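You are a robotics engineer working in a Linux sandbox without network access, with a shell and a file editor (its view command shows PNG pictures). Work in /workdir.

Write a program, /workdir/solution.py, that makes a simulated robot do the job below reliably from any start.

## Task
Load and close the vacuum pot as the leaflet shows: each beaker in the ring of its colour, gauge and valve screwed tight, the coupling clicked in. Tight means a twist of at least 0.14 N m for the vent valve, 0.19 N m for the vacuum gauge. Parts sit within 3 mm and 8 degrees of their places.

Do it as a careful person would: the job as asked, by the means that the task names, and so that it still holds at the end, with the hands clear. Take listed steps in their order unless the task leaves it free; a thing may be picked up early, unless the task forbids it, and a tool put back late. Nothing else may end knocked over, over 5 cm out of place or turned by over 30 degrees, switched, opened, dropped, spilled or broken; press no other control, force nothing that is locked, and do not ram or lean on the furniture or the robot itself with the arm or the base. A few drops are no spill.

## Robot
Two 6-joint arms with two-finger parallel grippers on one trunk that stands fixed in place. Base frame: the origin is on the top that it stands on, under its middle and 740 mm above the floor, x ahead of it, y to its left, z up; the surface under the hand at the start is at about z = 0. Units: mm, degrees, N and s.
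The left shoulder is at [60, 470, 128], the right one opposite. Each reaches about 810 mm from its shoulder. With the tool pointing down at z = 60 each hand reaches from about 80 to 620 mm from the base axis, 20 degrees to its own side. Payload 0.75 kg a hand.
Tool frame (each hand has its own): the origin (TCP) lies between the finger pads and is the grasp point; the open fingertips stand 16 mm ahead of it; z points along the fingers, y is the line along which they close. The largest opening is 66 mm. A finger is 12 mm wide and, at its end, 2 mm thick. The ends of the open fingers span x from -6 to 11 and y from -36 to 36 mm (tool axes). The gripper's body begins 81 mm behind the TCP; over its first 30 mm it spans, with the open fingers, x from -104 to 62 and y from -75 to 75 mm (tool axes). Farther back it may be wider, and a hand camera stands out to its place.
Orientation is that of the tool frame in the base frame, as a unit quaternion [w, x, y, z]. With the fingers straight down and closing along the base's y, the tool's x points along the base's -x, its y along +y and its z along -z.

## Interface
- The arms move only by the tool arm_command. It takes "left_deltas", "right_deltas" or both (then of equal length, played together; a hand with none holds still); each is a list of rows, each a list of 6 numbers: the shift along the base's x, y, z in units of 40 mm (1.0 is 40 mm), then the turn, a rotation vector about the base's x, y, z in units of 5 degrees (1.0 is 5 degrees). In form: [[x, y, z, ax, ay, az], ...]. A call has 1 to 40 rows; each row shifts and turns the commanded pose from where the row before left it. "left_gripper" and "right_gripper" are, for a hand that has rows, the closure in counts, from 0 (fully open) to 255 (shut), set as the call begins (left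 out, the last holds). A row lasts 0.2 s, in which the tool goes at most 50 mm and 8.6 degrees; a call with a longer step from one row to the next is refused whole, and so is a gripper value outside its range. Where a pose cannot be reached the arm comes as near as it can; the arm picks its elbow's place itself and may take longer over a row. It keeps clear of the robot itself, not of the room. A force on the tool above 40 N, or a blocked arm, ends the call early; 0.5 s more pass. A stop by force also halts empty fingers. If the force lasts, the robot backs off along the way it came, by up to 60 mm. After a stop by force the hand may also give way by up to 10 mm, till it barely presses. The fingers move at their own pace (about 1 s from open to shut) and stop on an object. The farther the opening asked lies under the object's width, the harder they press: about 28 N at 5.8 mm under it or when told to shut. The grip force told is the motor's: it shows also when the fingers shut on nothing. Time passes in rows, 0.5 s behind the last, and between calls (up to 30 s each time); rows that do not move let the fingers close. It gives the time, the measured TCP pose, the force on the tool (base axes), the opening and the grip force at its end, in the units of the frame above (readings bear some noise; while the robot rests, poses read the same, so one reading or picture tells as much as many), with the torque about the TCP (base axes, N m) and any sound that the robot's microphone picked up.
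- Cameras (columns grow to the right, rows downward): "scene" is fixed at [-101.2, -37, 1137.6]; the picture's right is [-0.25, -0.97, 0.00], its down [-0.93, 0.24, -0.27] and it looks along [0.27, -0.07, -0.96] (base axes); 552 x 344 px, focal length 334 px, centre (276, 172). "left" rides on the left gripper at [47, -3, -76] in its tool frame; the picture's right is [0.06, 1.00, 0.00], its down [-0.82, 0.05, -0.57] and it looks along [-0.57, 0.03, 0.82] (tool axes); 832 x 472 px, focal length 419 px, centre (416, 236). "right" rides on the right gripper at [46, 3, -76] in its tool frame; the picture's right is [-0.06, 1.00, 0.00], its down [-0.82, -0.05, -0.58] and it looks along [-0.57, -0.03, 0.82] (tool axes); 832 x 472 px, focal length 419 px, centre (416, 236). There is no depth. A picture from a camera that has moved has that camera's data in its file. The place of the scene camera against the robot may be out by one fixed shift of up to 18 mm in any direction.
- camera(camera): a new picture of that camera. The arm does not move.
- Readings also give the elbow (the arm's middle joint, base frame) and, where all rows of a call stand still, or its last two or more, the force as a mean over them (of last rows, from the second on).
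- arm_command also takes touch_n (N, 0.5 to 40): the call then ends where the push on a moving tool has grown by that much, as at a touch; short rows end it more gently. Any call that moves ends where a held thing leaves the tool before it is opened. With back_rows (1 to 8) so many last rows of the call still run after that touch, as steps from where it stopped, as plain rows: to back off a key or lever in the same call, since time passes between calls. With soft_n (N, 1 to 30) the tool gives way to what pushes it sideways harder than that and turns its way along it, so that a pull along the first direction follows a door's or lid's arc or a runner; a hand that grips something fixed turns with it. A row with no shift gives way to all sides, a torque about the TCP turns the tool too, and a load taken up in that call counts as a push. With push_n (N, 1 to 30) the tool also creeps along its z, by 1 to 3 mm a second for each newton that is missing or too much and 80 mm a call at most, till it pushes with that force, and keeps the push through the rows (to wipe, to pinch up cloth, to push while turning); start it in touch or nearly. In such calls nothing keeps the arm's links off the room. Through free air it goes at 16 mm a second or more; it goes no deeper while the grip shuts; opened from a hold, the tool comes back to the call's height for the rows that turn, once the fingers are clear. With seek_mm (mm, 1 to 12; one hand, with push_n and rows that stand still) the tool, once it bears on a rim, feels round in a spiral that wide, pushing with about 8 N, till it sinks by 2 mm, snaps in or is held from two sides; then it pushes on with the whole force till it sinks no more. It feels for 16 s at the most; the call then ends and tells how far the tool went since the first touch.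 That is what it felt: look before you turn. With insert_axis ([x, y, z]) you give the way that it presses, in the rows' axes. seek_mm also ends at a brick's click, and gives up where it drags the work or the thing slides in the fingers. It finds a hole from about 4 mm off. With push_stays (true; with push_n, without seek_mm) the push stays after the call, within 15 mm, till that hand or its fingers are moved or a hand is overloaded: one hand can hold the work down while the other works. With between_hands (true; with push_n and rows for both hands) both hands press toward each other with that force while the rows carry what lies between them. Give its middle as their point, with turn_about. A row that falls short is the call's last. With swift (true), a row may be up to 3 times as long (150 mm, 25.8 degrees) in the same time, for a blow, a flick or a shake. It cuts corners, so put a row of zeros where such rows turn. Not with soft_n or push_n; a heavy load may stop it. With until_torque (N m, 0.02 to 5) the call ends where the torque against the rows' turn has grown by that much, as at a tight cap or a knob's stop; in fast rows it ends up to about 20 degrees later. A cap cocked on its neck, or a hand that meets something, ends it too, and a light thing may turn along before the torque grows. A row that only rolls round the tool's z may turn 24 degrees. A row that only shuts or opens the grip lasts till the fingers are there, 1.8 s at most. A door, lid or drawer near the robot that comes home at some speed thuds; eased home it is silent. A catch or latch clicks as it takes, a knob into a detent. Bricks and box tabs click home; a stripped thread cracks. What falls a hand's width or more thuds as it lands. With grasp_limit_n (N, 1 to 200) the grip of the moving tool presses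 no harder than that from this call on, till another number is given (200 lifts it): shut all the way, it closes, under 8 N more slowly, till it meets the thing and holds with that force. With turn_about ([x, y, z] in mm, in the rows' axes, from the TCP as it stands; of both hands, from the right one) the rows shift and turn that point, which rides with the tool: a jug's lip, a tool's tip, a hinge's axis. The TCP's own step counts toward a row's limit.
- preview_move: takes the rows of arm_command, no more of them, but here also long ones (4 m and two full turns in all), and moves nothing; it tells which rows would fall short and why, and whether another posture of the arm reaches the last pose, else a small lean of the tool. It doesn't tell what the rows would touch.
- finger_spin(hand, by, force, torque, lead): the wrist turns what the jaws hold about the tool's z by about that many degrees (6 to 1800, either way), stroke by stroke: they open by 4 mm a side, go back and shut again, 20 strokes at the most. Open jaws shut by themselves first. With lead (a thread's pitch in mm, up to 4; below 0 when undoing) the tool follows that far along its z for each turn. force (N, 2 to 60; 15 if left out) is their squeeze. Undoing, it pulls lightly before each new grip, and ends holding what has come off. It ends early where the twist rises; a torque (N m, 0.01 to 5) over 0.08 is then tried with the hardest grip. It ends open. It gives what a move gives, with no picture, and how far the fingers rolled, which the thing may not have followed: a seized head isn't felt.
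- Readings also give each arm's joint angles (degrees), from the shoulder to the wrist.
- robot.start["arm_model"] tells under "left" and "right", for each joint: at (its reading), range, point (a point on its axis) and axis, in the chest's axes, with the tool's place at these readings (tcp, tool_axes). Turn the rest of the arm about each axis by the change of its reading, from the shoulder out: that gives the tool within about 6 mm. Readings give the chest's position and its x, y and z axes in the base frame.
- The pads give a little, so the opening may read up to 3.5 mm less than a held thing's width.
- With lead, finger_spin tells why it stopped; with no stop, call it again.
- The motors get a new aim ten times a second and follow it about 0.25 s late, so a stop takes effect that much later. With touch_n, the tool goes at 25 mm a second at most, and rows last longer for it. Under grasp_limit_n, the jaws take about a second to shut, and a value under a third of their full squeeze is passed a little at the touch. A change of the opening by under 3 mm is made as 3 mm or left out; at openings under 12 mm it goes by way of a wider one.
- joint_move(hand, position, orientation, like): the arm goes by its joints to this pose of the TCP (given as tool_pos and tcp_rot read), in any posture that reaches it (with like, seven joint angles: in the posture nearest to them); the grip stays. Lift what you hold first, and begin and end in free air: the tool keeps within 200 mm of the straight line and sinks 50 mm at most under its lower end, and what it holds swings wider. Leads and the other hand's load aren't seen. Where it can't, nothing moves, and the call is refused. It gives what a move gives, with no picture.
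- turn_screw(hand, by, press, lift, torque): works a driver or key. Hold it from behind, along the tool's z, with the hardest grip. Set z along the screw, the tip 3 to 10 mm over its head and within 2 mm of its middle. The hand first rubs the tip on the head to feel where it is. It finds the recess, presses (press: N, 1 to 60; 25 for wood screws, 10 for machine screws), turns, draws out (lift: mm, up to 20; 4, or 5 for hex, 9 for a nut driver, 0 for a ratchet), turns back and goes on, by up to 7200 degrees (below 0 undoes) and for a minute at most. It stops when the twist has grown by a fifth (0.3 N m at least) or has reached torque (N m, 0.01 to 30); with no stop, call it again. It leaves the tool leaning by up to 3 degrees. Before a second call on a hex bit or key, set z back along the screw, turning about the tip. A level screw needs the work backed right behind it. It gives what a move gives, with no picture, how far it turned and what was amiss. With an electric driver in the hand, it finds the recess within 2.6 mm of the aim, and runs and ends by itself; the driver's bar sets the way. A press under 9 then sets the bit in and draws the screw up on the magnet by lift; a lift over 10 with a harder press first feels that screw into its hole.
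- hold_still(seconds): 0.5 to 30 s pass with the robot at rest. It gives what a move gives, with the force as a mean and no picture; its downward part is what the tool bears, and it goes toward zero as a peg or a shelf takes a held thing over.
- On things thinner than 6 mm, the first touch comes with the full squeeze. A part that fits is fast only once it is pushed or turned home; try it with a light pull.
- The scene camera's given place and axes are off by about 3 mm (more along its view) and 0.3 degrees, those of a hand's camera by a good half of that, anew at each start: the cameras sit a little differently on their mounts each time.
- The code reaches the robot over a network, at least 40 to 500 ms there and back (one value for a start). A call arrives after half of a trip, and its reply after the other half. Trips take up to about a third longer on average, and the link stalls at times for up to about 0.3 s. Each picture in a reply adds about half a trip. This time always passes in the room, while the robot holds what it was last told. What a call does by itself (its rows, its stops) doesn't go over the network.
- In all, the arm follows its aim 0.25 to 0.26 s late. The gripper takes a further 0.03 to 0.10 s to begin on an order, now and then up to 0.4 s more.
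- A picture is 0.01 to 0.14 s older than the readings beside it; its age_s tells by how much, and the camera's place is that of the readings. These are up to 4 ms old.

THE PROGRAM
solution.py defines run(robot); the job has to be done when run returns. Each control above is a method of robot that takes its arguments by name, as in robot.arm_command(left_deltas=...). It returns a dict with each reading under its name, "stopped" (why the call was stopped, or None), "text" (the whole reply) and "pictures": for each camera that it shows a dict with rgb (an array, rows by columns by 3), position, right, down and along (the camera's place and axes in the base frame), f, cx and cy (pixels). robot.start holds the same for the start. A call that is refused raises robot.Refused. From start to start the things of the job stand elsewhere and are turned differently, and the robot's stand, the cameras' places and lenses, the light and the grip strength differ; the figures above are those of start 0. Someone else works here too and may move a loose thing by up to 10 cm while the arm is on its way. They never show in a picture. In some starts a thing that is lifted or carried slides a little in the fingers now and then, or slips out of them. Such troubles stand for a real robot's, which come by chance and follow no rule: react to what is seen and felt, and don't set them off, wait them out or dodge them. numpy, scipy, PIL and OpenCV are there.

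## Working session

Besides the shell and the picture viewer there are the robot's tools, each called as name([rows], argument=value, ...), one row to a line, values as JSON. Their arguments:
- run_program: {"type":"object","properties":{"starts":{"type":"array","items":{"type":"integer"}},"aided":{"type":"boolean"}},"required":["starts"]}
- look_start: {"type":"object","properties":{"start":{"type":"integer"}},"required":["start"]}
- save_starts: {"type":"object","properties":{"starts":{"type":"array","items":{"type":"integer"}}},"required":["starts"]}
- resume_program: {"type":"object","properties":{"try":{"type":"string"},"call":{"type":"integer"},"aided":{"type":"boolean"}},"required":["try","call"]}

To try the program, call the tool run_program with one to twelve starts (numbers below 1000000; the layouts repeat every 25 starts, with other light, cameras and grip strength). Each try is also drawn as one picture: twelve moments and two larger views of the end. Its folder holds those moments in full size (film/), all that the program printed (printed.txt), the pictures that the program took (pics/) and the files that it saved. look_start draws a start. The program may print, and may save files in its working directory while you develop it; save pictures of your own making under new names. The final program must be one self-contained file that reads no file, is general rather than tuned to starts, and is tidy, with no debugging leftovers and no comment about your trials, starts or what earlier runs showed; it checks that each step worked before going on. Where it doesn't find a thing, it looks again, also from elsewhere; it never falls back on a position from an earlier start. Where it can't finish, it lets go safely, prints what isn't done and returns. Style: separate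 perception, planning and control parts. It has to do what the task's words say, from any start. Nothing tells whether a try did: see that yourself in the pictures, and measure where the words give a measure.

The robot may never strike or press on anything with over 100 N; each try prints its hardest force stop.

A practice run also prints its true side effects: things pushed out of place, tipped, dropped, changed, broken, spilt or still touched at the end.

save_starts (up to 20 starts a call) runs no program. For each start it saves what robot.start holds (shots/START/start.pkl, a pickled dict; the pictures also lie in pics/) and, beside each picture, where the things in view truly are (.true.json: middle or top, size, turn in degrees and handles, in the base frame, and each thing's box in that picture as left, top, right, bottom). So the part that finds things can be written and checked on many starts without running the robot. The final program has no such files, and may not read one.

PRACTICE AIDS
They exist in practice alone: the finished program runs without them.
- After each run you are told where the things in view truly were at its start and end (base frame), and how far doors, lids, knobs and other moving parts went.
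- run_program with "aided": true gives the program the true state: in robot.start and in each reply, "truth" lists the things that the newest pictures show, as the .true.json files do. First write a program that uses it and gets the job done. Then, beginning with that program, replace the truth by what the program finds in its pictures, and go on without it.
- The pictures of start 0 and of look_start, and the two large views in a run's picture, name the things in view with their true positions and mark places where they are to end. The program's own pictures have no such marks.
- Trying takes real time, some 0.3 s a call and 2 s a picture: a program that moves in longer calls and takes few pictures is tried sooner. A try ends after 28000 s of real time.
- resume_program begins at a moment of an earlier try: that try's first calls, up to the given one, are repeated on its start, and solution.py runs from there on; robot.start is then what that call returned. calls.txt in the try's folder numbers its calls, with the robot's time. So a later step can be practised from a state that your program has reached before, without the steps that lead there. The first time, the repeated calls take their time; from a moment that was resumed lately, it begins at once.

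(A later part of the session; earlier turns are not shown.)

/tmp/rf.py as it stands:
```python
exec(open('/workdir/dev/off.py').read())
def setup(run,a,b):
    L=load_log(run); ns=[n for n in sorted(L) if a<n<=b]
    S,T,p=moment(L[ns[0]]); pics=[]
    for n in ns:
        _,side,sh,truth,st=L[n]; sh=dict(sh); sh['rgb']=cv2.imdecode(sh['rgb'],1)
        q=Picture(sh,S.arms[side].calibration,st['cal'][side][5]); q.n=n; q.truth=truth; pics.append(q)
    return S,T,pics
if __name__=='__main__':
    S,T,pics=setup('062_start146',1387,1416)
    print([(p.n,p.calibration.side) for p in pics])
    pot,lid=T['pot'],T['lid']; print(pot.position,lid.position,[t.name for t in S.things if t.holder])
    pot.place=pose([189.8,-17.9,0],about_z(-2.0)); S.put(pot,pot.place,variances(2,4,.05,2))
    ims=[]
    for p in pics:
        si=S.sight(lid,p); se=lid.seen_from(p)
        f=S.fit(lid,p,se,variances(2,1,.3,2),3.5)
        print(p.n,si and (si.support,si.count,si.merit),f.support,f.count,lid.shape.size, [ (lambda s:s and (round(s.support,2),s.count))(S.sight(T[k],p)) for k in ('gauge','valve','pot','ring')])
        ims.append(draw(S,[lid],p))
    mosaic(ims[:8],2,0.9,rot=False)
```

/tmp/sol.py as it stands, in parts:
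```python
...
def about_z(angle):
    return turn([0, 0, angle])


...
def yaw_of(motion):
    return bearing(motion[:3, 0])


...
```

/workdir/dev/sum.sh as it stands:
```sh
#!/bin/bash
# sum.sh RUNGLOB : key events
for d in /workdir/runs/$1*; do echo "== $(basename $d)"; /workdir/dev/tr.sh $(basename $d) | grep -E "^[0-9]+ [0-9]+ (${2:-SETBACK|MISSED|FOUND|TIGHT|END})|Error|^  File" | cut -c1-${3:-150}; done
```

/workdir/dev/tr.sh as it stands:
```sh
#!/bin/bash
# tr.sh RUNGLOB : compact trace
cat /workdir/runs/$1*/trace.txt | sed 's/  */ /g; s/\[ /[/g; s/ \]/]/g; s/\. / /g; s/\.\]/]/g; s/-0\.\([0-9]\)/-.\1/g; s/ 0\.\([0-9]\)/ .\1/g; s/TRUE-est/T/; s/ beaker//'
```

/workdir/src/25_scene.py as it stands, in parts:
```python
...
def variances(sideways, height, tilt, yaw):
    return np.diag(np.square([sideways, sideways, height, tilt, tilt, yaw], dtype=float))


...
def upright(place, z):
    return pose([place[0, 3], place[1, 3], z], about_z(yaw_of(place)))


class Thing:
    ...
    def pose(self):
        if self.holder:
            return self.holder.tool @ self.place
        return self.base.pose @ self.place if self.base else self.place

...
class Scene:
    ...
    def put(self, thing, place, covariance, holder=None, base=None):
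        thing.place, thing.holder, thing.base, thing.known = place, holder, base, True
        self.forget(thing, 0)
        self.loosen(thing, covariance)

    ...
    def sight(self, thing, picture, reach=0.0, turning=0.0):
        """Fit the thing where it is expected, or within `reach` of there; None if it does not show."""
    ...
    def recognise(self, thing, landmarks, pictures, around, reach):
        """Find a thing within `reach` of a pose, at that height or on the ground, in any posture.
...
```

run_program(starts=[146,148,149,150], aided=true)

```text
start 146: the program ran to its end; ended at 2015 s after 1368 calls; force stops 1, the hardest at 40 N; side effects: none; picture: runs/063_start146/film.png
truly, at the start (base frame, mm): vacuum pot middle [183.0, -20.0, 37.0], turned -92.0 degrees; beaker carrier middle [66.0, 179.0, 37.0], turned -90.0 degrees; red resin beaker middle [236.0, -311.0, 34.0], turned -90.0 degrees; red resin beaker middle [236.0, -239.0, 34.0], turned -90.0 degrees; grey resin beaker middle [164.0, -239.0, 34.0], turned -90.0 degrees; white resin beaker middle [164.0, -311.0, 34.0], turned -90.0 degrees; sealing ring middle [200.0, -275.0, 14.0], turned -90.0 degrees; acrylic lid middle [205.0, 296.0, 30.0], turned -90.0 degrees; vacuum gauge middle [35.0, -265.0, 36.0], turned -90.0 degrees; vent valve middle [35.0, -190.0, 36.0], turned -90.0 degrees; hose coupling middle [35.0, -340.0, 37.0], turned -90.0 degrees; beaker board middle [150.0, -275.0, 13.0], turned -90.0 degrees; vacuum lid board middle [145.0, 247.0, 4.0], turned -90.0 degrees
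truly, at the end (base frame, mm): vacuum pot middle [184.0, -20.0, 37.0], turned -92.0 degrees; beaker carrier middle [183.0, -19.0, 37.0], turned -92.0 degrees; red resin beaker middle [152.0, -48.0, 38.0], turned -88.0 degrees; red resin beaker middle [215.0, 11.0, 38.0], turned -99.0 degrees; white resin beaker middle [154.0, 13.0, 38.0], turned -12.0 degrees; sealing ring middle [184.0, -21.0, 75.0], turned -85.0 degrees; acrylic lid middle [184.0, -21.0, 90.0], turned -89.0 degrees; vacuum gauge middle [184.0, -21.0, 123.0], turned 3.0 degrees; vent valve middle [182.0, 39.0, 123.0], turned -9.0 degrees; hose coupling middle [185.0, -81.0, 124.0], turned -102.0 degrees; beaker board middle [150.0, -276.0, 13.0], turned -90.0 degrees; vacuum lid board middle [145.0, 247.0, 4.0], turned -90.0 degrees; vacuum pot leaflet middle [442.0, 36.0, 133.0], turned -84.0 degrees
Setback: the left arm was stopped in row 2 (left hand): the force on the tool passed its limit at 40 N (the readings are from after the stop); the commanded pose is now the measured one.
Setback: the carrier hangs askew in the fingers.
Setback: the red beaker is not where it was.
Setback: the white beaker is not where it was.
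Setback: the carrier is not where it was.
Setback: the red beaker is not where it was.
Setback: the sealing ring is not where it was.
Setback: the vacuum gauge is not where it was.
Setback: the vent valve is not where it was.
Setback: the lid is not where it was.
The vacuum pot is loaded and closed.

start 148: the program ran to its end; ended at 1752 s after 1307 calls; force stops 0; side effects: none; picture: runs/063_start148/film.png
truly, at the start (base frame, mm): vacuum pot middle [201.0, -20.0, 37.0], turned -84.0 degrees; beaker carrier middle [72.0, 187.0, 37.0], turned -90.0 degrees; red resin beaker middle [236.0, -311.0, 34.0], turned -90.0 degrees; red resin beaker middle [236.0, -239.0, 34.0], turned -90.0 degrees; grey resin beaker middle [164.0, -239.0, 34.0], turned -90.0 degrees; white resin beaker middle [164.0, -311.0, 34.0], turned -90.0 degrees; sealing ring middle [200.0, -275.0, 14.0], turned -90.0 degrees; acrylic lid middle [210.0, 305.0, 30.0], turned -90.0 degrees; vacuum gauge middle [35.0, -265.0, 36.0], turned -90.0 degrees; vent valve middle [35.0, -190.0, 36.0], turned -90.0 degrees; beaker board middle [150.0, -275.0, 13.0], turned -90.0 degrees; vacuum lid board middle [150.0, 255.0, 4.0], turned -90.0 degrees
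truly, at the end (base frame, mm): vacuum pot middle [201.0, -20.0, 37.0], turned -84.0 degrees; beaker carrier middle [201.0, -20.0, 37.0], turned -84.0 degrees; red resin beaker middle [174.0, -53.0, 38.0], turned -80.0 degrees; red resin beaker middle [228.0, 14.0, 38.0], turned -92.0 degrees; white resin beaker middle [168.0, 8.0, 38.0], turned -5.0 degrees; sealing ring middle [201.0, -21.0, 75.0], turned -85.0 degrees; acrylic lid middle [201.0, -22.0, 90.0], turned -85.0 degrees; vacuum gauge middle [201.0, -22.0, 123.0], turned -12.0 degrees; vent valve middle [196.0, 38.0, 123.0], turned -6.0 degrees; hose coupling middle [206.0, -81.0, 124.0], turned -104.0 degrees; beaker board middle [150.0, -276.0, 13.0], turned -90.0 degrees; vacuum lid board middle [150.0, 255.0, 4.0], turned -90.0 degrees; vacuum pot leaflet middle [432.0, 32.0, 133.0], turned -87.0 degrees
Setback: the carrier is not where it was.
Setback: the white beaker is not where it was.
Setback: the red beaker is not where it was.
Setback: the carrier is not where it was.
Setback: the sealing ring is not where it was.
Setback: the lid is not where it was.
The vacuum pot is loaded and closed.

start 149: the program ran to its end; ended at 1973 s after 1408 calls; force stops 0; side effects: none; picture: runs/063_start149/film.png
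truly, at the start (base frame, mm): vacuum pot middle [221.0, -25.0, 37.0], turned -96.0 degrees; beaker carrier middle [72.0, 187.0, 37.0], turned -90.0 degrees; red resin beaker middle [236.0, -311.0, 34.0], turned -90.0 degrees; red resin beaker middle [236.0, -239.0, 34.0], turned -90.0 degrees; grey resin beaker middle [164.0, -239.0, 34.0], turned -90.0 degrees; white resin beaker middle [164.0, -311.0, 34.0], turned -90.0 degrees; sealing ring middle [200.0, -275.0, 14.0], turned -90.0 degrees; acrylic lid middle [210.0, 305.0, 30.0], turned -90.0 degrees; vacuum gauge middle [35.0, -265.0, 36.0], turned -90.0 degrees; vent valve middle [35.0, -190.0, 36.0], turned -90.0 degrees; hose coupling middle [35.0, -340.0, 37.0], turned -90.0 degrees; beaker board middle [150.0, -275.0, 13.0], turned -90.0 degrees; vacuum lid board middle [150.0, 255.0, 4.0], turned -90.0 degrees
truly, at the end (base frame, mm): vacuum pot middle [221.0, -25.0, 37.0], turned -96.0 degrees; beaker carrier middle [220.0, -24.0, 37.0], turned -96.0 degrees; red resin beaker middle [187.0, -50.0, 38.0], turned -92.0 degrees; red resin beaker middle [254.0, 4.0, 38.0], turned -104.0 degrees; grey resin beaker middle [247.0, -56.0, 38.0], turned -30.0 degrees; white resin beaker middle [193.0, 11.0, 38.0], turned -17.0 degrees; sealing ring middle [221.0, -25.0, 75.0], turned -86.0 degrees; acrylic lid middle [220.0, -26.0, 90.0], turned -95.0 degrees; vacuum gauge middle [220.0, -26.0, 123.0], turned -3.0 degrees; vent valve middle [226.0, 34.0, 123.0], turned -18.0 degrees; hose coupling middle [215.0, -86.0, 124.0], turned -108.0 degrees; beaker board middle [150.0, -276.0, 13.0], turned -90.0 degrees; vacuum lid board middle [150.0, 255.0, 4.0], turned -90.0 degrees; vacuum pot leaflet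 middle [440.0, -20.0, 133.0], turned -90.0 degrees
Setback: the pot is not where it was.
Setback: the red beaker is not where it was.
Setback: the white beaker is not where it was.
Setback: the carrier is not where it was.
Setback: the pot is nowhere to be seen.
Setback: the pot is nowhere to be seen.
Setback: the red beaker is not where it was.
Setback: the vacuum gauge is not where it was.
Setback: the lid is not where it was.
The vacuum pot is loaded and closed.

start 150: the program ran to its end; ended at 2557 s after 2275 calls; force stops 0; side effects: none; picture: runs/063_start150/film.png
truly, at the start (base frame, mm): vacuum pot middle [191.0, -17.0, 37.0], turned -93.0 degrees; beaker carrier middle [80.0, 186.0, 37.0], turned -91.0 degrees; red resin beaker middle [236.0, -311.0, 34.0], turned -90.0 degrees; red resin beaker middle [236.0, -239.0, 34.0], turned -90.0 degrees; grey resin beaker middle [164.0, -239.0, 34.0], turned -90.0 degrees; white resin beaker middle [164.0, -311.0, 34.0], turned -90.0 degrees; sealing ring middle [200.0, -275.0, 14.0], turned -90.0 degrees; acrylic lid middle [220.0, 302.0, 30.0], turned -91.0 degrees; vacuum gauge middle [35.0, -265.0, 36.0], turned -90.0 degrees; vent valve middle [35.0, -190.0, 36.0], turned -90.0 degrees; hose coupling middle [35.0, -340.0, 37.0], turned -90.0 degrees; beaker board middle [150.0, -275.0, 13.0], turned -90.0 degrees; vacuum pot leaflet middle [445.0, -35.0, 133.0], turned -93.0 degrees; vacuum lid board middle [159.0, 253.0, 4.0], turned -91.0 degrees
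truly, at the end (base frame, mm): vacuum pot middle [191.0, -17.0, 37.0], turned -93.0 degrees; beaker carrier middle [191.0, -18.0, 37.0], turned -91.0 degrees; red resin beaker middle [160.0, -48.0, 38.0], turned -85.0 degrees; red resin beaker middle [221.0, 12.0, 38.0], turned -98.0 degrees; white resin beaker middle [161.0, 13.0, 38.0], turned -9.0 degrees; sealing ring middle [191.0, -18.0, 75.0], turned -85.0 degrees; acrylic lid middle [192.0, -18.0, 90.0], turned -94.0 degrees; vacuum gauge middle [192.0, -18.0, 123.0], turned 1.0 degrees; vent valve middle [195.0, 42.0, 123.0], turned -57.0 degrees; hose coupling middle [187.0, -78.0, 124.0], turned -102.0 degrees; beaker board middle [150.0, -275.0, 13.0], turned -90.0 degrees; vacuum lid board middle [159.0, 253.0, 4.0], turned -91.0 degrees; vacuum pot leaflet middle [445.0, -35.0, 133.0], turned -93.0 degrees
Setback: the carrier does not enter its place.
Setback: the carrier does not enter its place.
Setback: the grey beaker is not where it was.
Setback: the carrier is not where it was.
Setback: the pot is nowhere to be seen.
Setback: the red beaker is not where it was.
Setback: the sealing ring is not where it was.
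Setback: the pot is not where it was.
Setback: the vacuum gauge is not where it was.
Setback: the vent valve is not where it was.
Setback: the right arm fell short.
Setback: the lid is not where it was.
The vacuum pot is loaded and closed.
```

```bash
cd /workdir; dev/sum.sh 063_start149 "INJECT|SETBACK|FOUND|END|VERIF|FIND" 140; dev/sum.sh 063_start150 "INJECT|SETBACK|FOUND|END|VERIF|MISSED|TIGHT|FIND" 150
```

```text
== 063_start149
56 100 INJECT pot 30 -75 yaw -5
82 166 SETBACK the pot is not where it was
85 170 FIND pot
115 217 FOUND pot [221.2 -23.5 -.9] 0 -6 T [-.2 -1.5 .9] y-0 t0 z0
182 294 INJECT red 90 -30 yaw 0
191 309 SETBACK the red is not where it was
193 312 FIND red
220 351 FOUND red [237.8 -237.6 7.8] 0 0 T [-1.8 -1.4 .2] y0 t0 z8
285 436 INJECT white 60 -21 yaw -0
292 447 SETBACK the white is not where it was
294 450 FIND white
321 489 FOUND white [166 -310.5 7.7] 0 0 T [-2 -.6 .3] y0 t0 z8
394 575 INJECT pot 30 -86 yaw 1
416 605 SETBACK the carrier is not where it was
420 610 FIND pot
477 703 SETBACK the pot is nowhere to be seen
478 706 FIND pot
534 802 SETBACK the pot is nowhere to be seen
551 826 FIND pot
580 877 FOUND pot [221.4 -23.6 -.7] 0 -6 T [-.4 -1.4 .7] y-0 t0 z0
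580 877 FIND grey
608 929 FOUND grey [165.5 -237.6 7.8] 0 -1 T [-1.5 -.4 .2] y0 t0 z8
675 1008 INJECT red 60 -34 yaw -0
682 1020 SETBACK the red is not where it was
684 1023 FIND red
711 1062 FOUND red [238.2 -310.3 7.8] 0 -0 T [-2.2 -.7 .2] y0 t0 z8
787 1160 INJECT sealing ring 14 66 yaw 0
857 1238 INJECT pot 14 6 yaw 1
957 1345 INJECT vacuum gauge 90 77 yaw 0
966 1360 SETBACK the vacuum gauge is not where it was
968 1362 FIND vacuum gauge
995 1404 FOUND vacuum gauge [36.6 -265.1 15.3] 0 0 T [-1.6 .1 -.3] y0 t0 z15
1121 1599 INJECT vent valve 14 98 yaw -0
1292 1802 INJECT pot 30 92 yaw -3
1314 1836 SETBACK the lid is not where it was
1315 1838 FIND pot
1343 1879 FOUND pot [220 -24.5 -.6] 0 -5 T [1 -.5 .6] y-1 t0 z0
1406 1967 VERIFIED 1.1 .9 .9 1.4 1.3 1.2 2.2 .4 .3 .7
1408 1973 END real 2710 cpu 223
== 063_start150
56 92 INJECT pot 8 83 yaw 2
116 180 MISSED carrier [1.3 -.2 35.6] 1.6 -.1 ins 1.7 grip [-.4 .3 4.1] 1.5
145 203 MISSED carrier [0.2 .2 36.2] .7 -.3 ins 1.1 grip [-.4 .3 4.1] 1.7
177 227 MISSED carrier [0.3 -.5 35.6] .8 1.8 ins 1.7 grip [-.3 .3 3.8] 1.7
230 270 MISSED carrier [0.8 -1.4 35.3] 1.7 -2.1 ins 2.0 grip [-.3 .2 3.8] 2.3
324 353 MISSED carrier [0.6 -1.2 35.9] .4 -.5 ins 1.4 grip [-.3 .3 3.8] .8
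362 384 MISSED carrier [0.2 -2.8 35.8] .6 1.7 ins 1.5 grip [-.3 .4 3.7] 1.2
405 419 MISSED carrier [0.6 -.7 35.5] 1.1 2.7 ins 1.8 grip [-.4 .4 3.7] 1.8
458 465 MISSED carrier [0.2 -1.5 34.7] 2.0 1.3 ins 2.6 grip [-.4 .3 3.6] 2.7
461 469 SETBACK the carrier does not enter its place
516 516 MISSED carrier [0.6 .5 35.7] 1.3 -.0 ins 1.6 grip [-.5 .5 3.5] 4.0
560 554 MISSED carrier [-.2 -.3 36] 1.0 .9 ins 1.3 grip [-.5 .5 3.6] 4.0
613 598 MISSED carrier [0.5 -.8 35.6] 1.2 -1.4 ins 1.7 grip [-.4 .4 3.4] 4.3
646 625 MISSED carrier [0.7 -.4 37.6] .4 .5 ins -.3 grip [-.5 .4 3.6] 4.1
677 650 MISSED carrier [0.3 -.5 37] .6 2.9 ins .3 grip [-.5 .4 3.5] 4.1
706 674 MISSED carrier [0.6 -1.1 36.8] .3 -1.0 ins .5 grip [-.5 .4 3.5] 4.2
733 694 MISSED carrier [0.5 -1 37] .2 .5 ins .3 grip [-.6 .5 3.6] 4.2
770 723 MISSED carrier [-.2 -1.2 35.6] .9 2.1 ins 1.7 grip [-.6 .6 3.4] 4.2
773 726 SETBACK the carrier does not enter its place
815 762 MISSED carrier [-.4 -.7 36.5] .1 -.1 ins .8 grip [-.5 .5 3.3] 4.1
844 785 MISSED carrier [0.2 -1.9 36.5] .5 1.2 ins .8 grip [-.5 .6 3.3] 4.3
915 846 MISSED carrier [0.7 -.7 35.3] 1.5 2.3 ins 2.0 grip [-.5 .3 3] 5.0
1019 940 INJECT red 8 92 yaw -0
1097 1020 INJECT white 14 -62 yaw 0
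1181 1105 INJECT pot 30 -71 yaw -2
1193 1118 SETBACK the grey is not where it was
1195 1120 FIND grey
1223 1159 FOUND grey [213.4 -280.1 8] 0 -0 T [-7.4 4.1 0] y0 t0 z8
1244 1189 SETBACK the carrier is not where it was
1247 1192 FIND pot
1304 1278 SETBACK the pot is nowhere to be seen
1319 1299 FIND pot
1348 1346 FOUND pot [197.5 -21 -.7] 0 -2 T [-6.5 4 .7] y-1 t0 z0
1348 1346 FIND grey
1376 1394 FOUND grey [213.7 -279.5 8] 0 2 T [-7.7 4.5 0] y0 t0 z8
1443 1464 INJECT red 90 0 yaw 0
1450 1475 SETBACK the red is not where it was
1452 1477 FIND red
1479 1513 FOUND red [243.6 -314.8 7.9] 0 0 T [-7.6 3.9 .1] y0 t0 z8
1536 1587 INJECT sealing ring 90 -95 yaw 0
1546 1604 SETBACK the sealing ring is not where it was
1548 1606 FIND sealing ring
1578 1649 FOUND sealing ring [207.4 -278.9 7.8] 0 1 T [-7.4 3.9 .2] y0 t0 z8
1655 1738 INJECT pot 30 -34 yaw 3
1684 1775 SETBACK the pot is not where it was
1689 1781 FIND pot
1719 1824 FOUND pot [197.4 -20.9 -.8] 0 -3 T [-6.4 3.9 .8] y-0 t0 z0
1768 1881 INJECT vacuum gauge 30 -56 yaw -0
1777 1894 SETBACK the vacuum gauge is not where it was
1779 1896 FIND vacuum gauge
1806 1934 FOUND vacuum gauge [42.5 -269.8 15.5] 0 0 T [-7.5 4.8 -.5] y0 t0 z15
1936 2117 TIGHT vacuum gauge 1442 1.61 6 7 5 4 10 4 7 7 9 14 17 18 17 23 26 28 31 27 35 38
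1940 2122 INJECT vent valve 60 93 yaw -0
1947 2131 SETBACK the vent valve is not where it was
1949 2133 FIND vent valve
1976 2172 FOUND vent valve [42 -194.5 15] 0 0 T [-7 4.5 -0] y0 t0 z15
2133 2377 TIGHT vent valve 1508 1.50 4 5 4 6 5 2 5 4 8 7 6 8 10 4 10 6 9 11 6 6 9 7 4 7 5 5 8 13 13 20 23 21 26 24 28
2137 2381 INJECT pot 50 -64 yaw -13
2154 2400 SETBACK the right arm fell short
2181 2428 SETBACK the lid is not where it was
2182 2429 FIND pot
2210 2467 FOUND pot [197.3 -21.5 -1.1] 0 -3 T [-6.3 4.4 1.1] y-0 t0 z0
2273 2551 VERIFIED 1.5 .5 .8 1.3 .1 .7 2.0 .5 .4 1.0
2275 2557 END real 3351 cpu 306
```

```bash
cd /workdir; dev/tr.sh 063_start150 | awk '$1>=56 && $1<=950' | grep -E "obs pot r|MISS|PLACED|ENTERED|found pot|obs carrier H r" | cut -c1-130 | awk '/MISS|PLACED|ENTERED|found/{print a; print b; print; next} /obs pot/{a=$0; if(n++<6)print} /obs carrier/{b=$0}' | head -75
```

```text
56 92 found pot [195.8 -16.8 -0] -2.4
83 154 obs pot r #83 sup .53 n303 s41(79) [196.6 -9.1 -0] tilt .1 T [-5.6 -7.9 0] y-2 t0 z0
83 154 obs pot r #83 sup .70 n328 s28 [194.8 -16.1 -0] tilt .1 T [-3.9 -.9 0] y-5 t0 z0
87 158 obs pot r #87 sup .70 n304 s9 [195.1 -17.2 -.1] tilt .1 T [-4.1 .3 .1] y-5 t0 z0
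91 161 obs pot r #91 sup .72 n346 s23 [194.3 -17.8 -.1] tilt .1 T [-3.3 .8 .1] y-5 t0 z0
96 164 obs pot r #96 sup .80 n346 s14 [194.7 -17.6 -0] tilt .1 T [-3.7 .6 0] y-5 t0 z0
96 164 obs pot r #96 sup .80 n346 s14 [194.7 -17.6 -0] tilt .1 T [-3.7 .6 0] y-5 t0 z0
116 180 obs carrier H r #116 sup .87 n551 s4 [196 -17.8 43.8] tilt 1.5 T [-4.2 .9 -1.8] y0 t2 z42
116 180 MISSED carrier [1.3 -.2 35.6] 1.6 -.1 ins 1.7 grip [-.4 .3 4.1] 1.5
121 184 obs pot r #121 sup .75 n347 s8 [194.8 -17.4 -0] tilt .1 T [-3.9 .4 0] y-5 t0 z0
127 188 obs pot r #127 sup .76 n347 s7 [194.7 -17.3 -0] tilt .1 T [-3.8 .4 0] y-5 t0 z0
145 203 obs carrier H r #145 sup .86 n563 s5 [195 -17.2 44.5] tilt .6 T [-3.7 .1 -.5] y0 t1 z44
145 203 MISSED carrier [0.2 .2 36.2] .7 -.3 ins 1.1 grip [-.4 .3 4.1] 1.7
157 211 obs pot r #157 sup .73 n347 s6 [194.6 -17 -0] tilt .1 T [-3.7 0 0] y-5 t0 z0
177 227 obs carrier H r #177 sup .85 n548 s23 [195 -17.5 43.9] tilt .7 T [-3.7 .3 -2.4] y0 t1 z42
177 227 MISSED carrier [0.3 -.5 35.6] .8 1.8 ins 1.7 grip [-.3 .3 3.8] 1.7
211 255 obs pot r #211 sup .76 n347 s7 [194.8 -17.3 -0] tilt .1 T [-3.8 .3 0] y-5 t0 z0
230 270 obs carrier H r #230 sup .85 n544 s4 [195.6 -18.6 43.6] tilt 1.6 T [-3.7 .4 -2.6] y0 t2 z41
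230 270 MISSED carrier [0.8 -1.4 35.3] 1.7 -2.1 ins 2.0 grip [-.3 .2 3.8] 2.3
304 338 obs pot r #304 sup .71 n347 s6 [194.9 -17 -0] tilt .1 T [-3.9 .1 0] y-5 t0 z0
324 353 obs carrier H r #324 sup .87 n542 s24 [195.5 -18.2 44.2] tilt .3 T [-3.4 .3 -.7] y-0 t1 z43
324 353 MISSED carrier [0.6 -1.2 35.9] .4 -.5 ins 1.4 grip [-.3 .3 3.8] .8
340 366 obs pot r #340 sup .69 n347 s8 [194.7 -17 -0] tilt .1 T [-3.8 .1 0] y-5 t0 z0
362 384 obs carrier H r #362 sup .86 n528 s16 [195.1 -19.8 44.1] tilt .5 T [-3.9 -0 -1.1] y0 t1 z43
362 384 MISSED carrier [0.2 -2.8 35.8] .6 1.7 ins 1.5 grip [-.3 .4 3.7] 1.2
385 404 obs pot r #385 sup .68 n347 s7 [194.8 -16.9 -0] tilt .1 T [-3.8 -.1 0] y-5 t0 z0
405 419 obs carrier H r #405 sup .87 n546 s5 [195.5 -17.6 43.8] tilt 1.0 T [-4 -.4 -.3] y0 t1 z43
405 419 MISSED carrier [0.6 -.7 35.5] 1.1 2.7 ins 1.8 grip [-.4 .4 3.7] 1.8
430 441 obs pot r #430 sup .73 n347 s4 [194.9 -16.9 -0] tilt .1 T [-3.9 -0 0] y-5 t0 z0
458 465 obs carrier H r #458 sup .85 n534 s9 [195.1 -18.4 43] tilt 1.9 T [-4.1 -.4 -1.4] y-0 t2 z41
458 465 MISSED carrier [0.2 -1.5 34.7] 2.0 1.3 ins 2.6 grip [-.4 .3 3.6] 2.7
495 500 obs pot r #495 sup .77 n344 s3 [195.1 -17.2 -0] tilt .1 T [-4.1 .3 0] y-6 t0 z0
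516 516 obs carrier H r #516 sup .85 n547 s2 [195.7 -16.7 44] tilt 1.2 T [-4.1 -.1 -1] y0 t1 z43
516 516 MISSED carrier [0.6 .5 35.7] 1.3 -.0 ins 1.6 grip [-.5 .5 3.5] 4.0
538 536 obs pot r #538 sup .75 n344 s4 [195.1 -17.2 -0] tilt .1 T [-4.2 .3 0] y-6 t0 z0
560 554 obs carrier H r #560 sup .87 n543 s1 [195 -17.6 44.3] tilt 1.0 T [-3.5 -.3 -1.3] y1 t1 z43
560 554 MISSED carrier [-.2 -.3 36] 1.0 .9 ins 1.3 grip [-.5 .5 3.6] 4.0
592 582 obs pot r #592 sup .76 n344 s5 [195.1 -17.3 -0] tilt .1 T [-4.1 .4 0] y-6 t0 z0
613 598 obs carrier H r #613 sup .85 n539 s2 [195.6 -18.1 43.8] tilt 1.1 T [-4 .2 -.3] y-0 t1 z43
613 598 MISSED carrier [0.5 -.8 35.6] 1.2 -1.4 ins 1.7 grip [-.4 .4 3.4] 4.3
630 611 obs pot r #630 sup .78 n343 s3 [195.7 -17.9 -0] tilt .1 T [-4.7 1 0] y-6 t0 z0
630 611 obs carrier H r #630 sup .89 n594 s9 [195.7 -18.5 52.4] tilt .8 T [-3.9 .1 -.9] y-0 t1 z51
646 625 MISSED carrier [0.7 -.4 37.6] .4 .5 ins -.3 grip [-.5 .4 3.6] 4.1
660 635 obs pot r #660 sup .76 n344 s5 [195.2 -17.4 -0] tilt .1 T [-4.2 .5 0] y-6 t0 z0
660 635 obs carrier H r #660 sup .88 n589 s7 [196.1 -18.4 51.7] tilt .7 T [-4.4 .1 -1.2] y0 t1 z51
677 650 MISSED carrier [0.3 -.5 37] .6 2.9 ins .3 grip [-.5 .4 3.5] 4.1
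688 658 obs pot r #688 sup .77 n344 s3 [195.4 -17.1 -0] tilt .1 T [-4.4 .2 0] y-6 t0 z0
688 658 obs carrier H r #688 sup .89 n596 s4 [196.4 -18 52.1] tilt .3 T [-4.5 -.1 .4] y1 t0 z52
706 674 MISSED carrier [0.6 -1.1 36.8] .3 -1.0 ins .5 grip [-.5 .4 3.5] 4.2
717 681 obs pot r #717 sup .78 n343 s3 [195.4 -17.2 -0] tilt .1 T [-4.4 .3 0] y-6 t0 z0
717 681 obs carrier H r #717 sup .89 n593 s11 [195.4 -18.4 52] tilt .3 T [-4.5 .3 -.5] y0 t0 z52
733 694 MISSED carrier [0.5 -1 37] .2 .5 ins .3 grip [-.6 .5 3.6] 4.2
746 704 obs pot r #746 sup .76 n343 s9 [195.1 -16.9 -0] tilt .1 T [-4.2 -.1 0] y-6 t0 z0
770 723 obs carrier H r #770 sup .86 n526 s29 [195.1 -18.2 43.9] tilt .9 T [-3.8 -.4 -1.4] y0 t1 z42
770 723 MISSED carrier [-.2 -1.2 35.6] .9 2.1 ins 1.7 grip [-.6 .6 3.4] 4.2
794 744 obs pot r #794 sup .78 n344 s5 [195.5 -16.7 -0] tilt .1 T [-4.6 -.2 0] y-4 t0 z0
794 744 obs carrier H r #794 sup .90 n598 s6 [195.3 -17.7 54.2] tilt .7 T [-4.2 -.7 -.2] y0 t1 z54
815 762 MISSED carrier [-.4 -.7 36.5] .1 -.1 ins .8 grip [-.5 .5 3.3] 4.1
826 769 obs pot r #826 sup .79 n344 s3 [195.5 -17.3 -0] tilt .1 T [-4.5 .4 0] y-4 t0 z0
826 769 obs carrier H r #826 sup .90 n596 s2 [196.1 -18.5 52.6] tilt .8 T [-4.7 .2 -1.1] y0 t1 z52
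844 785 MISSED carrier [0.2 -1.9 36.5] .5 1.2 ins .8 grip [-.5 .6 3.3] 4.3
894 829 obs pot r #894 sup .78 n344 s6 [195.5 -16.7 -0] tilt .1 T [-4.5 -.3 0] y-4 t0 z0
915 846 obs carrier H r #915 sup .86 n530 s7 [196.2 -17.4 43.6] tilt 1.5 T [-4.5 -.3 -2.1] y1 t2 z42
915 846 MISSED carrier [0.7 -.7 35.3] 1.5 2.3 ins 2.0 grip [-.5 .3 3] 5.0
```

```bash
cd /workdir; export OMP_NUM_THREADS=1 OPENBLAS_NUM_THREADS=1; cat > /tmp/rf4.py <<'E'
exec(open('/tmp/rf.py').read().split("if __name__")[0])
for run,a,b in (('063_start149',420,450),('063_start149',450,477),('063_start149',551,580),('063_start150',1247,1277),('063_start150',1277,1304),('063_start150',1319,1348)):
    S,T,pics=setup(run,a,b); pot,car=T['pot'],T['carrier']
    ok=S.recognise(pot,[pot],pics,upright(pot.pose,0),130)
    print(run,a,pics[0].calibration.side,len(pics),ok,pot.position,yaw_of(pot.pose))
    S.put(pot,pose([221.4,-23.6,0],about_z(-6)) if '149' in run else pose([197.5,-21,0],about_z(-2.5)),variances(2,.4,.05,2))
    for t in (pot,car):
        print('   ',t.name,t.shape.size,[(lambda s:s and (round(s.support,2),s.count,int(s.merit)))(S.sight(t,p)) for p in pics])
E
python /tmp/rf4.py
```

```text
063_start149 420 left 8 False [223.78 -53.15   0.  ] -4.829804634263553
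    pot 686 [None, None, None, None, (0.56, 556, 53), (0.7, 296, 70), None, (0.71, 108, 27)]
    carrier 660 [None, None, None, None, (0.75, 508, 162), (0.79, 482, 186), None, None]
063_start149 450 left 8 False [223.78 -53.15   0.  ] -4.829804634263553
    pot 686 [None, None, None, None, (0.62, 520, 79), (0.72, 298, 82), None, None]
    carrier 660 [None, None, None, None, (0.74, 523, 156), (0.75, 437, 137), None, None]
063_start149 551 right 8 True [221.72 -23.78  -0.3 ] -5.280583027343184
    pot 686 [None, None, None, (0.59, 116, 13), (0.83, 455, 212), (0.67, 439, 90), None, (0.89, 120, 75)]
    carrier 660 [None, None, None, None, (0.86, 529, 289), (0.86, 502, 272), None, (0.9, 299, 192)]
063_start150 1247 left 8 False [206.53 -49.96   0.  ] -4.517712572023576
    pot 686 [None, None, None, None, (0.6, 553, 72), (0.66, 379, 74), None, None]
    carrier 660 [None, None, None, None, (0.75, 530, 166), (0.73, 508, 142), None, None]
063_start150 1277 left 8 False [206.53 -49.96   0.  ] -4.517712572023576
    pot 686 [None, None, None, None, (0.67, 539, 106), (0.63, 339, 52), None, None]
    carrier 660 [None, None, None, None, (0.76, 539, 178), (0.77, 495, 170), None, None]
063_start150 1319 right 8 True [197.53 -20.78  -0.88] -2.322726480485102
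    pot 686 [None, None, None, (0.65, 144, 25), (0.78, 565, 204), (0.69, 483, 106), (0.8, 126, 52), None]
    carrier 660 [None, None, None, (0.86, 122, 66), (0.85, 549, 287), (0.82, 531, 239), None, (0.88, 331, 195)]
```

```bash
cd /workdir; cat src/30_control.py; python dev/build.py final; cp -r src /tmp/src_6; python -m pyflakes solution.py 2>&1 | head; grep -n -i -E "truth|open\(|trial|start [0-9]|debug|TODO" solution.py
```

```text
# --------------------------------------------------------------------------------------
# Control
# --------------------------------------------------------------------------------------

FULL_OPENING = 66.0
FIRM = 200.0
SHOULDER = np.eye(6)[1]
ROW_UNITS = np.array([40, 40, 40, 5, 5, 5])
ROW_GRAIN = np.array([0.1, 0.1, 0.1, 0.01, 0.01, 0.01])


def read_joints(reply, side):
    """The six joint angles, refined by the more finely told TCP pose."""
    told = np.delete(np.array(reply[side + "_joint angles"], float), 2)
    w, x, y, z = reply[side + "_tcp_rot"]
    tool = pose(reply[side + "_tool_pos"], Rotation.from_quat([x, y, z, w]).as_matrix())
    nominal = forward(side, told)[0]
    weights = 1 / np.array([0.1, 0.1, 0.1, 0.06, 0.06, 0.06])
    slopes = weights[:, None] * jacobian(side, told, nominal[:3, 3])
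    misfit = weights * pose_error(nominal, tool)
    return told + np.linalg.solve(slopes.T @ slopes + np.eye(6) / 0.04 ** 2, slopes.T @ misfit)


class Arm:
    """One arm, steered in true coordinates.

    Each joint sags under gravity and sticks within a dead band round its aim. The arm's
    aim is therefore set ahead of the wanted angles by the expected lag.
    """

    GIVE = np.array([0.0, 0.185, 0.1, 1.2, 1.2, 0.0])
    LOADED = np.array([0.0, 1.0, 1.0, 0.0, 0.0, 0.0])
    JUMP = np.array([0.08, 0.15, 0.12, 0.12, 0.13, 0.12])

    def __init__(self, robot, side):
        self.robot = robot
        self.side = side
        self.calibration = Calibration(side)
        self.load, self.picked_at = 0.0, None
        self.clicked = False
        self.bias = np.zeros(6)
        self.margin = 1.0
        self._read(robot.start)
        self.calibration.read_mount(self.joints, camera_pose(robot.start["pictures"][side]))
        self.take_aim()

    @property
    def tool(self):
        return self.calibration.tool(self.joints)

    @property
    def rolled(self):
        """How far the wrist is rolled clockwise, as seen from above."""
        return self.joints[5] * MIRROR[self.side]

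    def _order(self, control, **arguments):
        try:
            reply = control(**arguments)
        except self.robot.Refused as refusal:
            raise Setback(f"the {self.side} arm refused a move: {refusal}") from refusal
        self._read(reply)
        return reply

    def _read(self, reply):
        self.joints = read_joints(reply, self.side)
        self.twist = float(reply[self.side + "_ft_torque"][2])
        self.opening = float(reply[self.side + "_gripper_width"])
        self.clicked |= "snap" in reply["text"]

    def take_aim(self):
        """Give the arm a known aim at the place where it stands, edging outwards if that is too near its own foot."""
        for _ in range(4):
            self.aim, self.drive = self.joints + self._lag(self.joints)[0], np.zeros(6)
            tool = forward(self.side, self.aim)[0]
            self.command = pose(tool[:3, 3].round(1), tool[:3, :3])
            x, y, z, w = Rotation.from_matrix(tool[:3, :3]).as_quat()
            with contextlib.suppress(Setback):
                self._order(self.robot.joint_move, hand=self.side, position=self.command[:3, 3].tolist(),
                            orientation=[w, x, y, z], like=np.insert(self.aim, 2, 0).tolist())
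                return
            step = np.r_[3 * direction(azimuth(self.side, tool[:3, 3])), 0, 0, 0]
            self._order(self.robot.arm_command, **{self.side + "_deltas": [(step / ROW_UNITS).tolist()]})

    def _lag(self, joints, push=0.0):
        """Middle and half width of each joint's dead band, while the tool presses down with `push`."""
        tool, points, axes = forward(self.side, joints)
        masses = ((1, 0.79, 0.25 * points[1] + 0.75 * points[2]), (2, 0.74, 0.37 * points[2] + 0.63 * points[3]),
                  (5, 0.8, apply(tool, [15, 0, -115])), (5, self.load - push / 9.81, tool[:3, 3]))
        torques = sum((np.arange(6) <= link) * (np.cross(centre - points, [0, 0, -9.81e-3 * mass]) * axes).sum(axis=1)
                      for link, mass, centre in masses)
        return self.bias - self.GIVE * torques, np.array([0.16, 0.55 + 0.055 * abs(torques[1]), 0.42, 0.18, 0.22, 0.18])

    def _rows(self, aims, row_turn):
        """Rows that lead the commanded pose through the joint aims, without their rounding adding up."""
        for aim in aims:
            goal = forward(self.side, aim)[0]
            step = pose_error(self.command, goal)
            count = int(max(np.linalg.norm(step[:3]) / 48, np.linalg.norm(step[3:]) / row_turn)) + 1
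            for left in range(count, 0, -1):
                step = np.round(pose_error(self.command, goal) / left / ROW_GRAIN) * ROW_GRAIN
                self.command = pose(self.command[:3, 3] + step[:3], turn(step[3:]) @ self.command[:3, :3])
                yield (step / ROW_UNITS).tolist()

    def _play(self, aims, opening=None, row_turn=8.3, **options):
        """Play the joint aims; whatever cuts them short leaves the arm's own aim unknown."""
        rows = list(self._rows(aims, row_turn))
        if opening is not None:
            options[self.side + "_gripper"] = int(round(255 * (1 - np.clip(opening / FULL_OPENING, 0, 1))))
        try:
            for first in range(0, len(rows), 40):
                options[self.side + "_deltas"] = rows[first:first + 40]
                reply = self._order(self.robot.arm_command, **options)
                if reply["stopped"]:
                    raise Setback(f"the {self.side} arm was {reply['stopped']}")
                if "out of reach" in reply["text"]:
                    self.margin = min(self.margin + 1.5, 6.0)
                    raise Setback(f"the {self.side} arm fell short")
        except Setback:
            self.take_aim()
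            raise
        self.aim = np.array(aims[-1])

    def _follow(self, path, free=True):
        """Lead the joints along a path, allowing for sag and dead bands.

        The dead bands of shoulder and elbow are wide and roughly known, so their short steps start from
        the lag that they have. A move in `free` air tells where the dead bands truly lie.
        """
        start, start_lag, start_drive = self.joints, self.aim - self.joints, self.drive
        start_middle = self._lag(start)[0]
        reached, drive, travel, aims = start.copy(), start_drive * self.LOADED, np.zeros(6), []
        for joints in path:
            moving = np.abs(joints - reached) > 0.03
            drive[moving] = np.sign(joints - reached)[moving]
            travel[moving] += np.abs(joints - reached)[moving]
            reached[moving] = joints[moving]
            middle, half = self._lag(joints)
            near = start_lag + middle - start_middle + 0.7 * half * (drive - start_drive)
            share = self.LOADED * np.exp(-(travel / 0.6) ** 2)
            aims.append(reached + share * near + (1 - share) * (middle + drive * half))
        self._play(aims + aims[-1:])
        moved = self.joints - start
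        if np.abs(self.joints - reached).max() > 6:
            raise Setback(f"the {self.side} arm did not get where it was sent")
        self.drive = drive * np.where((np.abs(moved) < 0.04) & (travel > 0.04), 0.7, 1.0)
        if free:
            expected = middle + half * np.where(travel > 0.6, drive, np.sign(moved))
            self.bias += 0.12 * (np.abs(moved) > 0.12) * np.clip(self.aim - self.joints - expected, -0.6, 0.6)

    def snap(self):
        """A picture from the arm at rest, whose camera pose is also the best reading of the joints."""
        if self.drive.any():
            self.relax()
        shot = self.robot.camera(camera=self.side)["pictures"][self.side]
        self.calibration.read_mount(self.joints, camera_pose(shot))
        self.joints = self.calibration.joints_behind(camera_pose(shot))
        return Picture(shot, self.calibration, self.opening)

    def reaches(self, goal):
        return within_range(self.calibration.joints(goal))

    def is_free(self, goal):
        """Whether the arm, opened as it is, can get to a pose and a margin beyond without meeting the robot itself."""
        if not self.reaches(goal):
            return False
        joints = self.calibration.joints(shifted(goal, -self.margin * direction(azimuth(self.side, goal[:3, 3]))))
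        middle, half = self._lag(joints)
        aim = joints + middle + half * np.sign(joints - self.joints)
        step = pose_error(self.command, forward(self.side, aim)[0])
        reply = self.robot.preview_move(**{self.side + "_deltas": [(step / ROW_UNITS).tolist()]})
        return "fall short" not in reply["text"]

    def move(self, goal, speed=35.0, free=True):
        """Go to a pose in a straight line, easing in and out; `speed` is in mm a row."""
        if not self.reaches(goal):
            raise Setback(f"the {self.side} arm cannot reach {np.round(goal[:3, 3])}")
        start, swing = self.tool[:3, 3], self.calibration.joints(goal) - self.joints
        rows = int(1.5 * max(np.linalg.norm(goal[:3, 3] - start), np.abs(swing).max() * 4.5) / speed) + 1
        phase = np.arange(1, rows + 1) / rows
        path = [self.calibration.joints(pose(start + (goal[:3, 3] - start) * part,
                                             self.calibration.tool(self.joints + swing * part)[:3, :3]))
                for part in phase ** 2 * (3 - 2 * phase)]
        self._follow(path, free)

    def nudge(self, goal, slack, point=(0, 0, 0), free=True):
        """A small move made with as few joints as will do, since each joint that moves adds its own jump.

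        `slack` is what may be off: sideways and in height (mm), in tilt and in heading (degrees).
        """
        weights = 1 / np.array(slack, float)[[0, 0, 1, 2, 2, 3]]
        error = weights * pose_error(self.tool, goal, point)
        place = apply(forward(self.side, self.joints)[0], point)
        slopes = weights[:, None] * jacobian(self.side, self.joints, place)
        scatter = (self.JUMP * np.linalg.norm(slopes, axis=0)) ** 2
        options = []
        for used in itertools.product(*[(0.0, 1.0)] * 5, [float(abs(error[5]) > 0.5)]):
            step = np.linalg.lstsq(slopes * used, error, rcond=None)[0]
            if np.abs(step).max() > 0.03:
                options.append((np.sum((error - slopes @ step) ** 2) + scatter @ used, step))
        if options:
            self._follow([self.joints + min(options, key=lambda option: option[0])[1]], free)

    def lifted(self, tool, height):
        """The pose raised to a height, and drawn in towards the shoulder as far as the arm's reach demands."""
        via = at_height(tool, max(height, tool[2, 3]))
        inward = -2 * direction(azimuth(self.side, via[:3, 3]))
        return next(filter(self.reaches, (shifted(via, inward * steps) for steps in range(25))), via)

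    def raised(self, tool, height):
        return self.lifted(tool, tool[2, 3] + height)

    def is_near(self, goal):
        turned = wrap(heading_of(goal) - heading_of(self.tool))
        return np.linalg.norm((goal - self.tool)[:2, 3]) < 15 and abs(turned) < 20

    def travel(self, goal, height, speed=35.0):
        """Rise to `height`, cross over and come down to a pose."""
        if not self.is_near(goal):
            for end in (self.tool, goal):
                if end[2, 3] < height - 5:
                    self.move(self.lifted(end, height), speed)
        self.move(goal, speed)

    def is_at(self, goal, slack, point=(0, 0, 0)):
        error = pose_error(self.tool, goal, point)
        sizes = np.hypot(*error[:2]), abs(error[2]), np.hypot(*error[3:5]), abs(error[5])
        return bool(np.all(np.less(sizes, slack)))

    def settle(self, goal, slack, point=(0, 0, 0), tries=10):
        for _ in range(tries):
            if self.is_at(goal, slack, point):
                return
            self.nudge(goal, slack, point)

    def relax(self, rows=1, **options):
        """Put the aim in the middle of the dead bands, where the arm neither pushes nor creeps."""
        self._play([self.joints + self._lag(self.joints)[0]] * rows, **options)
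        self.drive = np.zeros(6)

    def grip(self, opening, limit=FIRM):
        self.relax(1 if opening else 3, opening=opening, grasp_limit_n=limit)

    def above(self, goal, height):
        """The pose from which sinking by `height` leads to the goal."""
        joints = self.calibration.joints(goal)
        return self.calibration.tool(joints + SHOULDER * height / jacobian(self.side, joints, goal[:3, 3])[2, 1])

    def sink(self, depth):
        """Feel downwards by the shoulder alone, until the tool is `depth` lower or bears on something."""
        middle, half = self._lag(self.joints)
        aim, top = self.joints + middle + 0.8 * half * SHOULDER, self.tool[2, 3]
        step = -1.3 / jacobian(self.side, self.joints, self.tool[:3, 3])[2, 1]
        while top - self.tool[2, 3] < depth and (aim - self.joints - middle)[1] < 1.85 * half[1]:
            aim = aim + step * SHOULDER
            self._play([aim])
        self.drive = SHOULDER.copy()

    def back_off(self, height):
        """Rise by the shoulder alone, which keeps the tool from scraping sideways."""
        self.relax()
        goal = self.tool[2, 3] + height
        for _ in range(3):
            if self.tool[2, 3] < goal - 1.5:
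                self._follow([self.calibration.joints(self.above(self.tool, goal - self.tool[2, 3]))], free=False)

    def press(self, force):
        """Press straight down from where the tool stands."""
        way = np.linalg.solve(jacobian(self.side, self.joints, self.tool[:3, 3]), [0, 0, -1, 0, 0, 0])
        middle, half = self._lag(self.joints, force)
        self.drive = np.clip(way / 0.03, -1, 1) * [0, 1, 1, 0, 0, 0]
        self._play([self.joints + middle + self.drive * half] * 2)

    def roll(self, angle, sink=0.0):
        """Roll the wrist clockwise, as seen from above, while the aim sinks by `sink`."""
        rows = int(abs(angle) / 22) + 1
        lowered = solve_joints(self.side, shifted(forward(self.side, self.aim)[0], [0, 0, -sink]))
        change = np.r_[(lowered - self.aim)[:5], angle * MIRROR[self.side]]
        self.drive[5] = np.sign(change[5])
        self._play([self.aim + change * (row + 1) / rows for row in range(rows)], row_turn=23.5)
python3.13: No module named pyflakes
```

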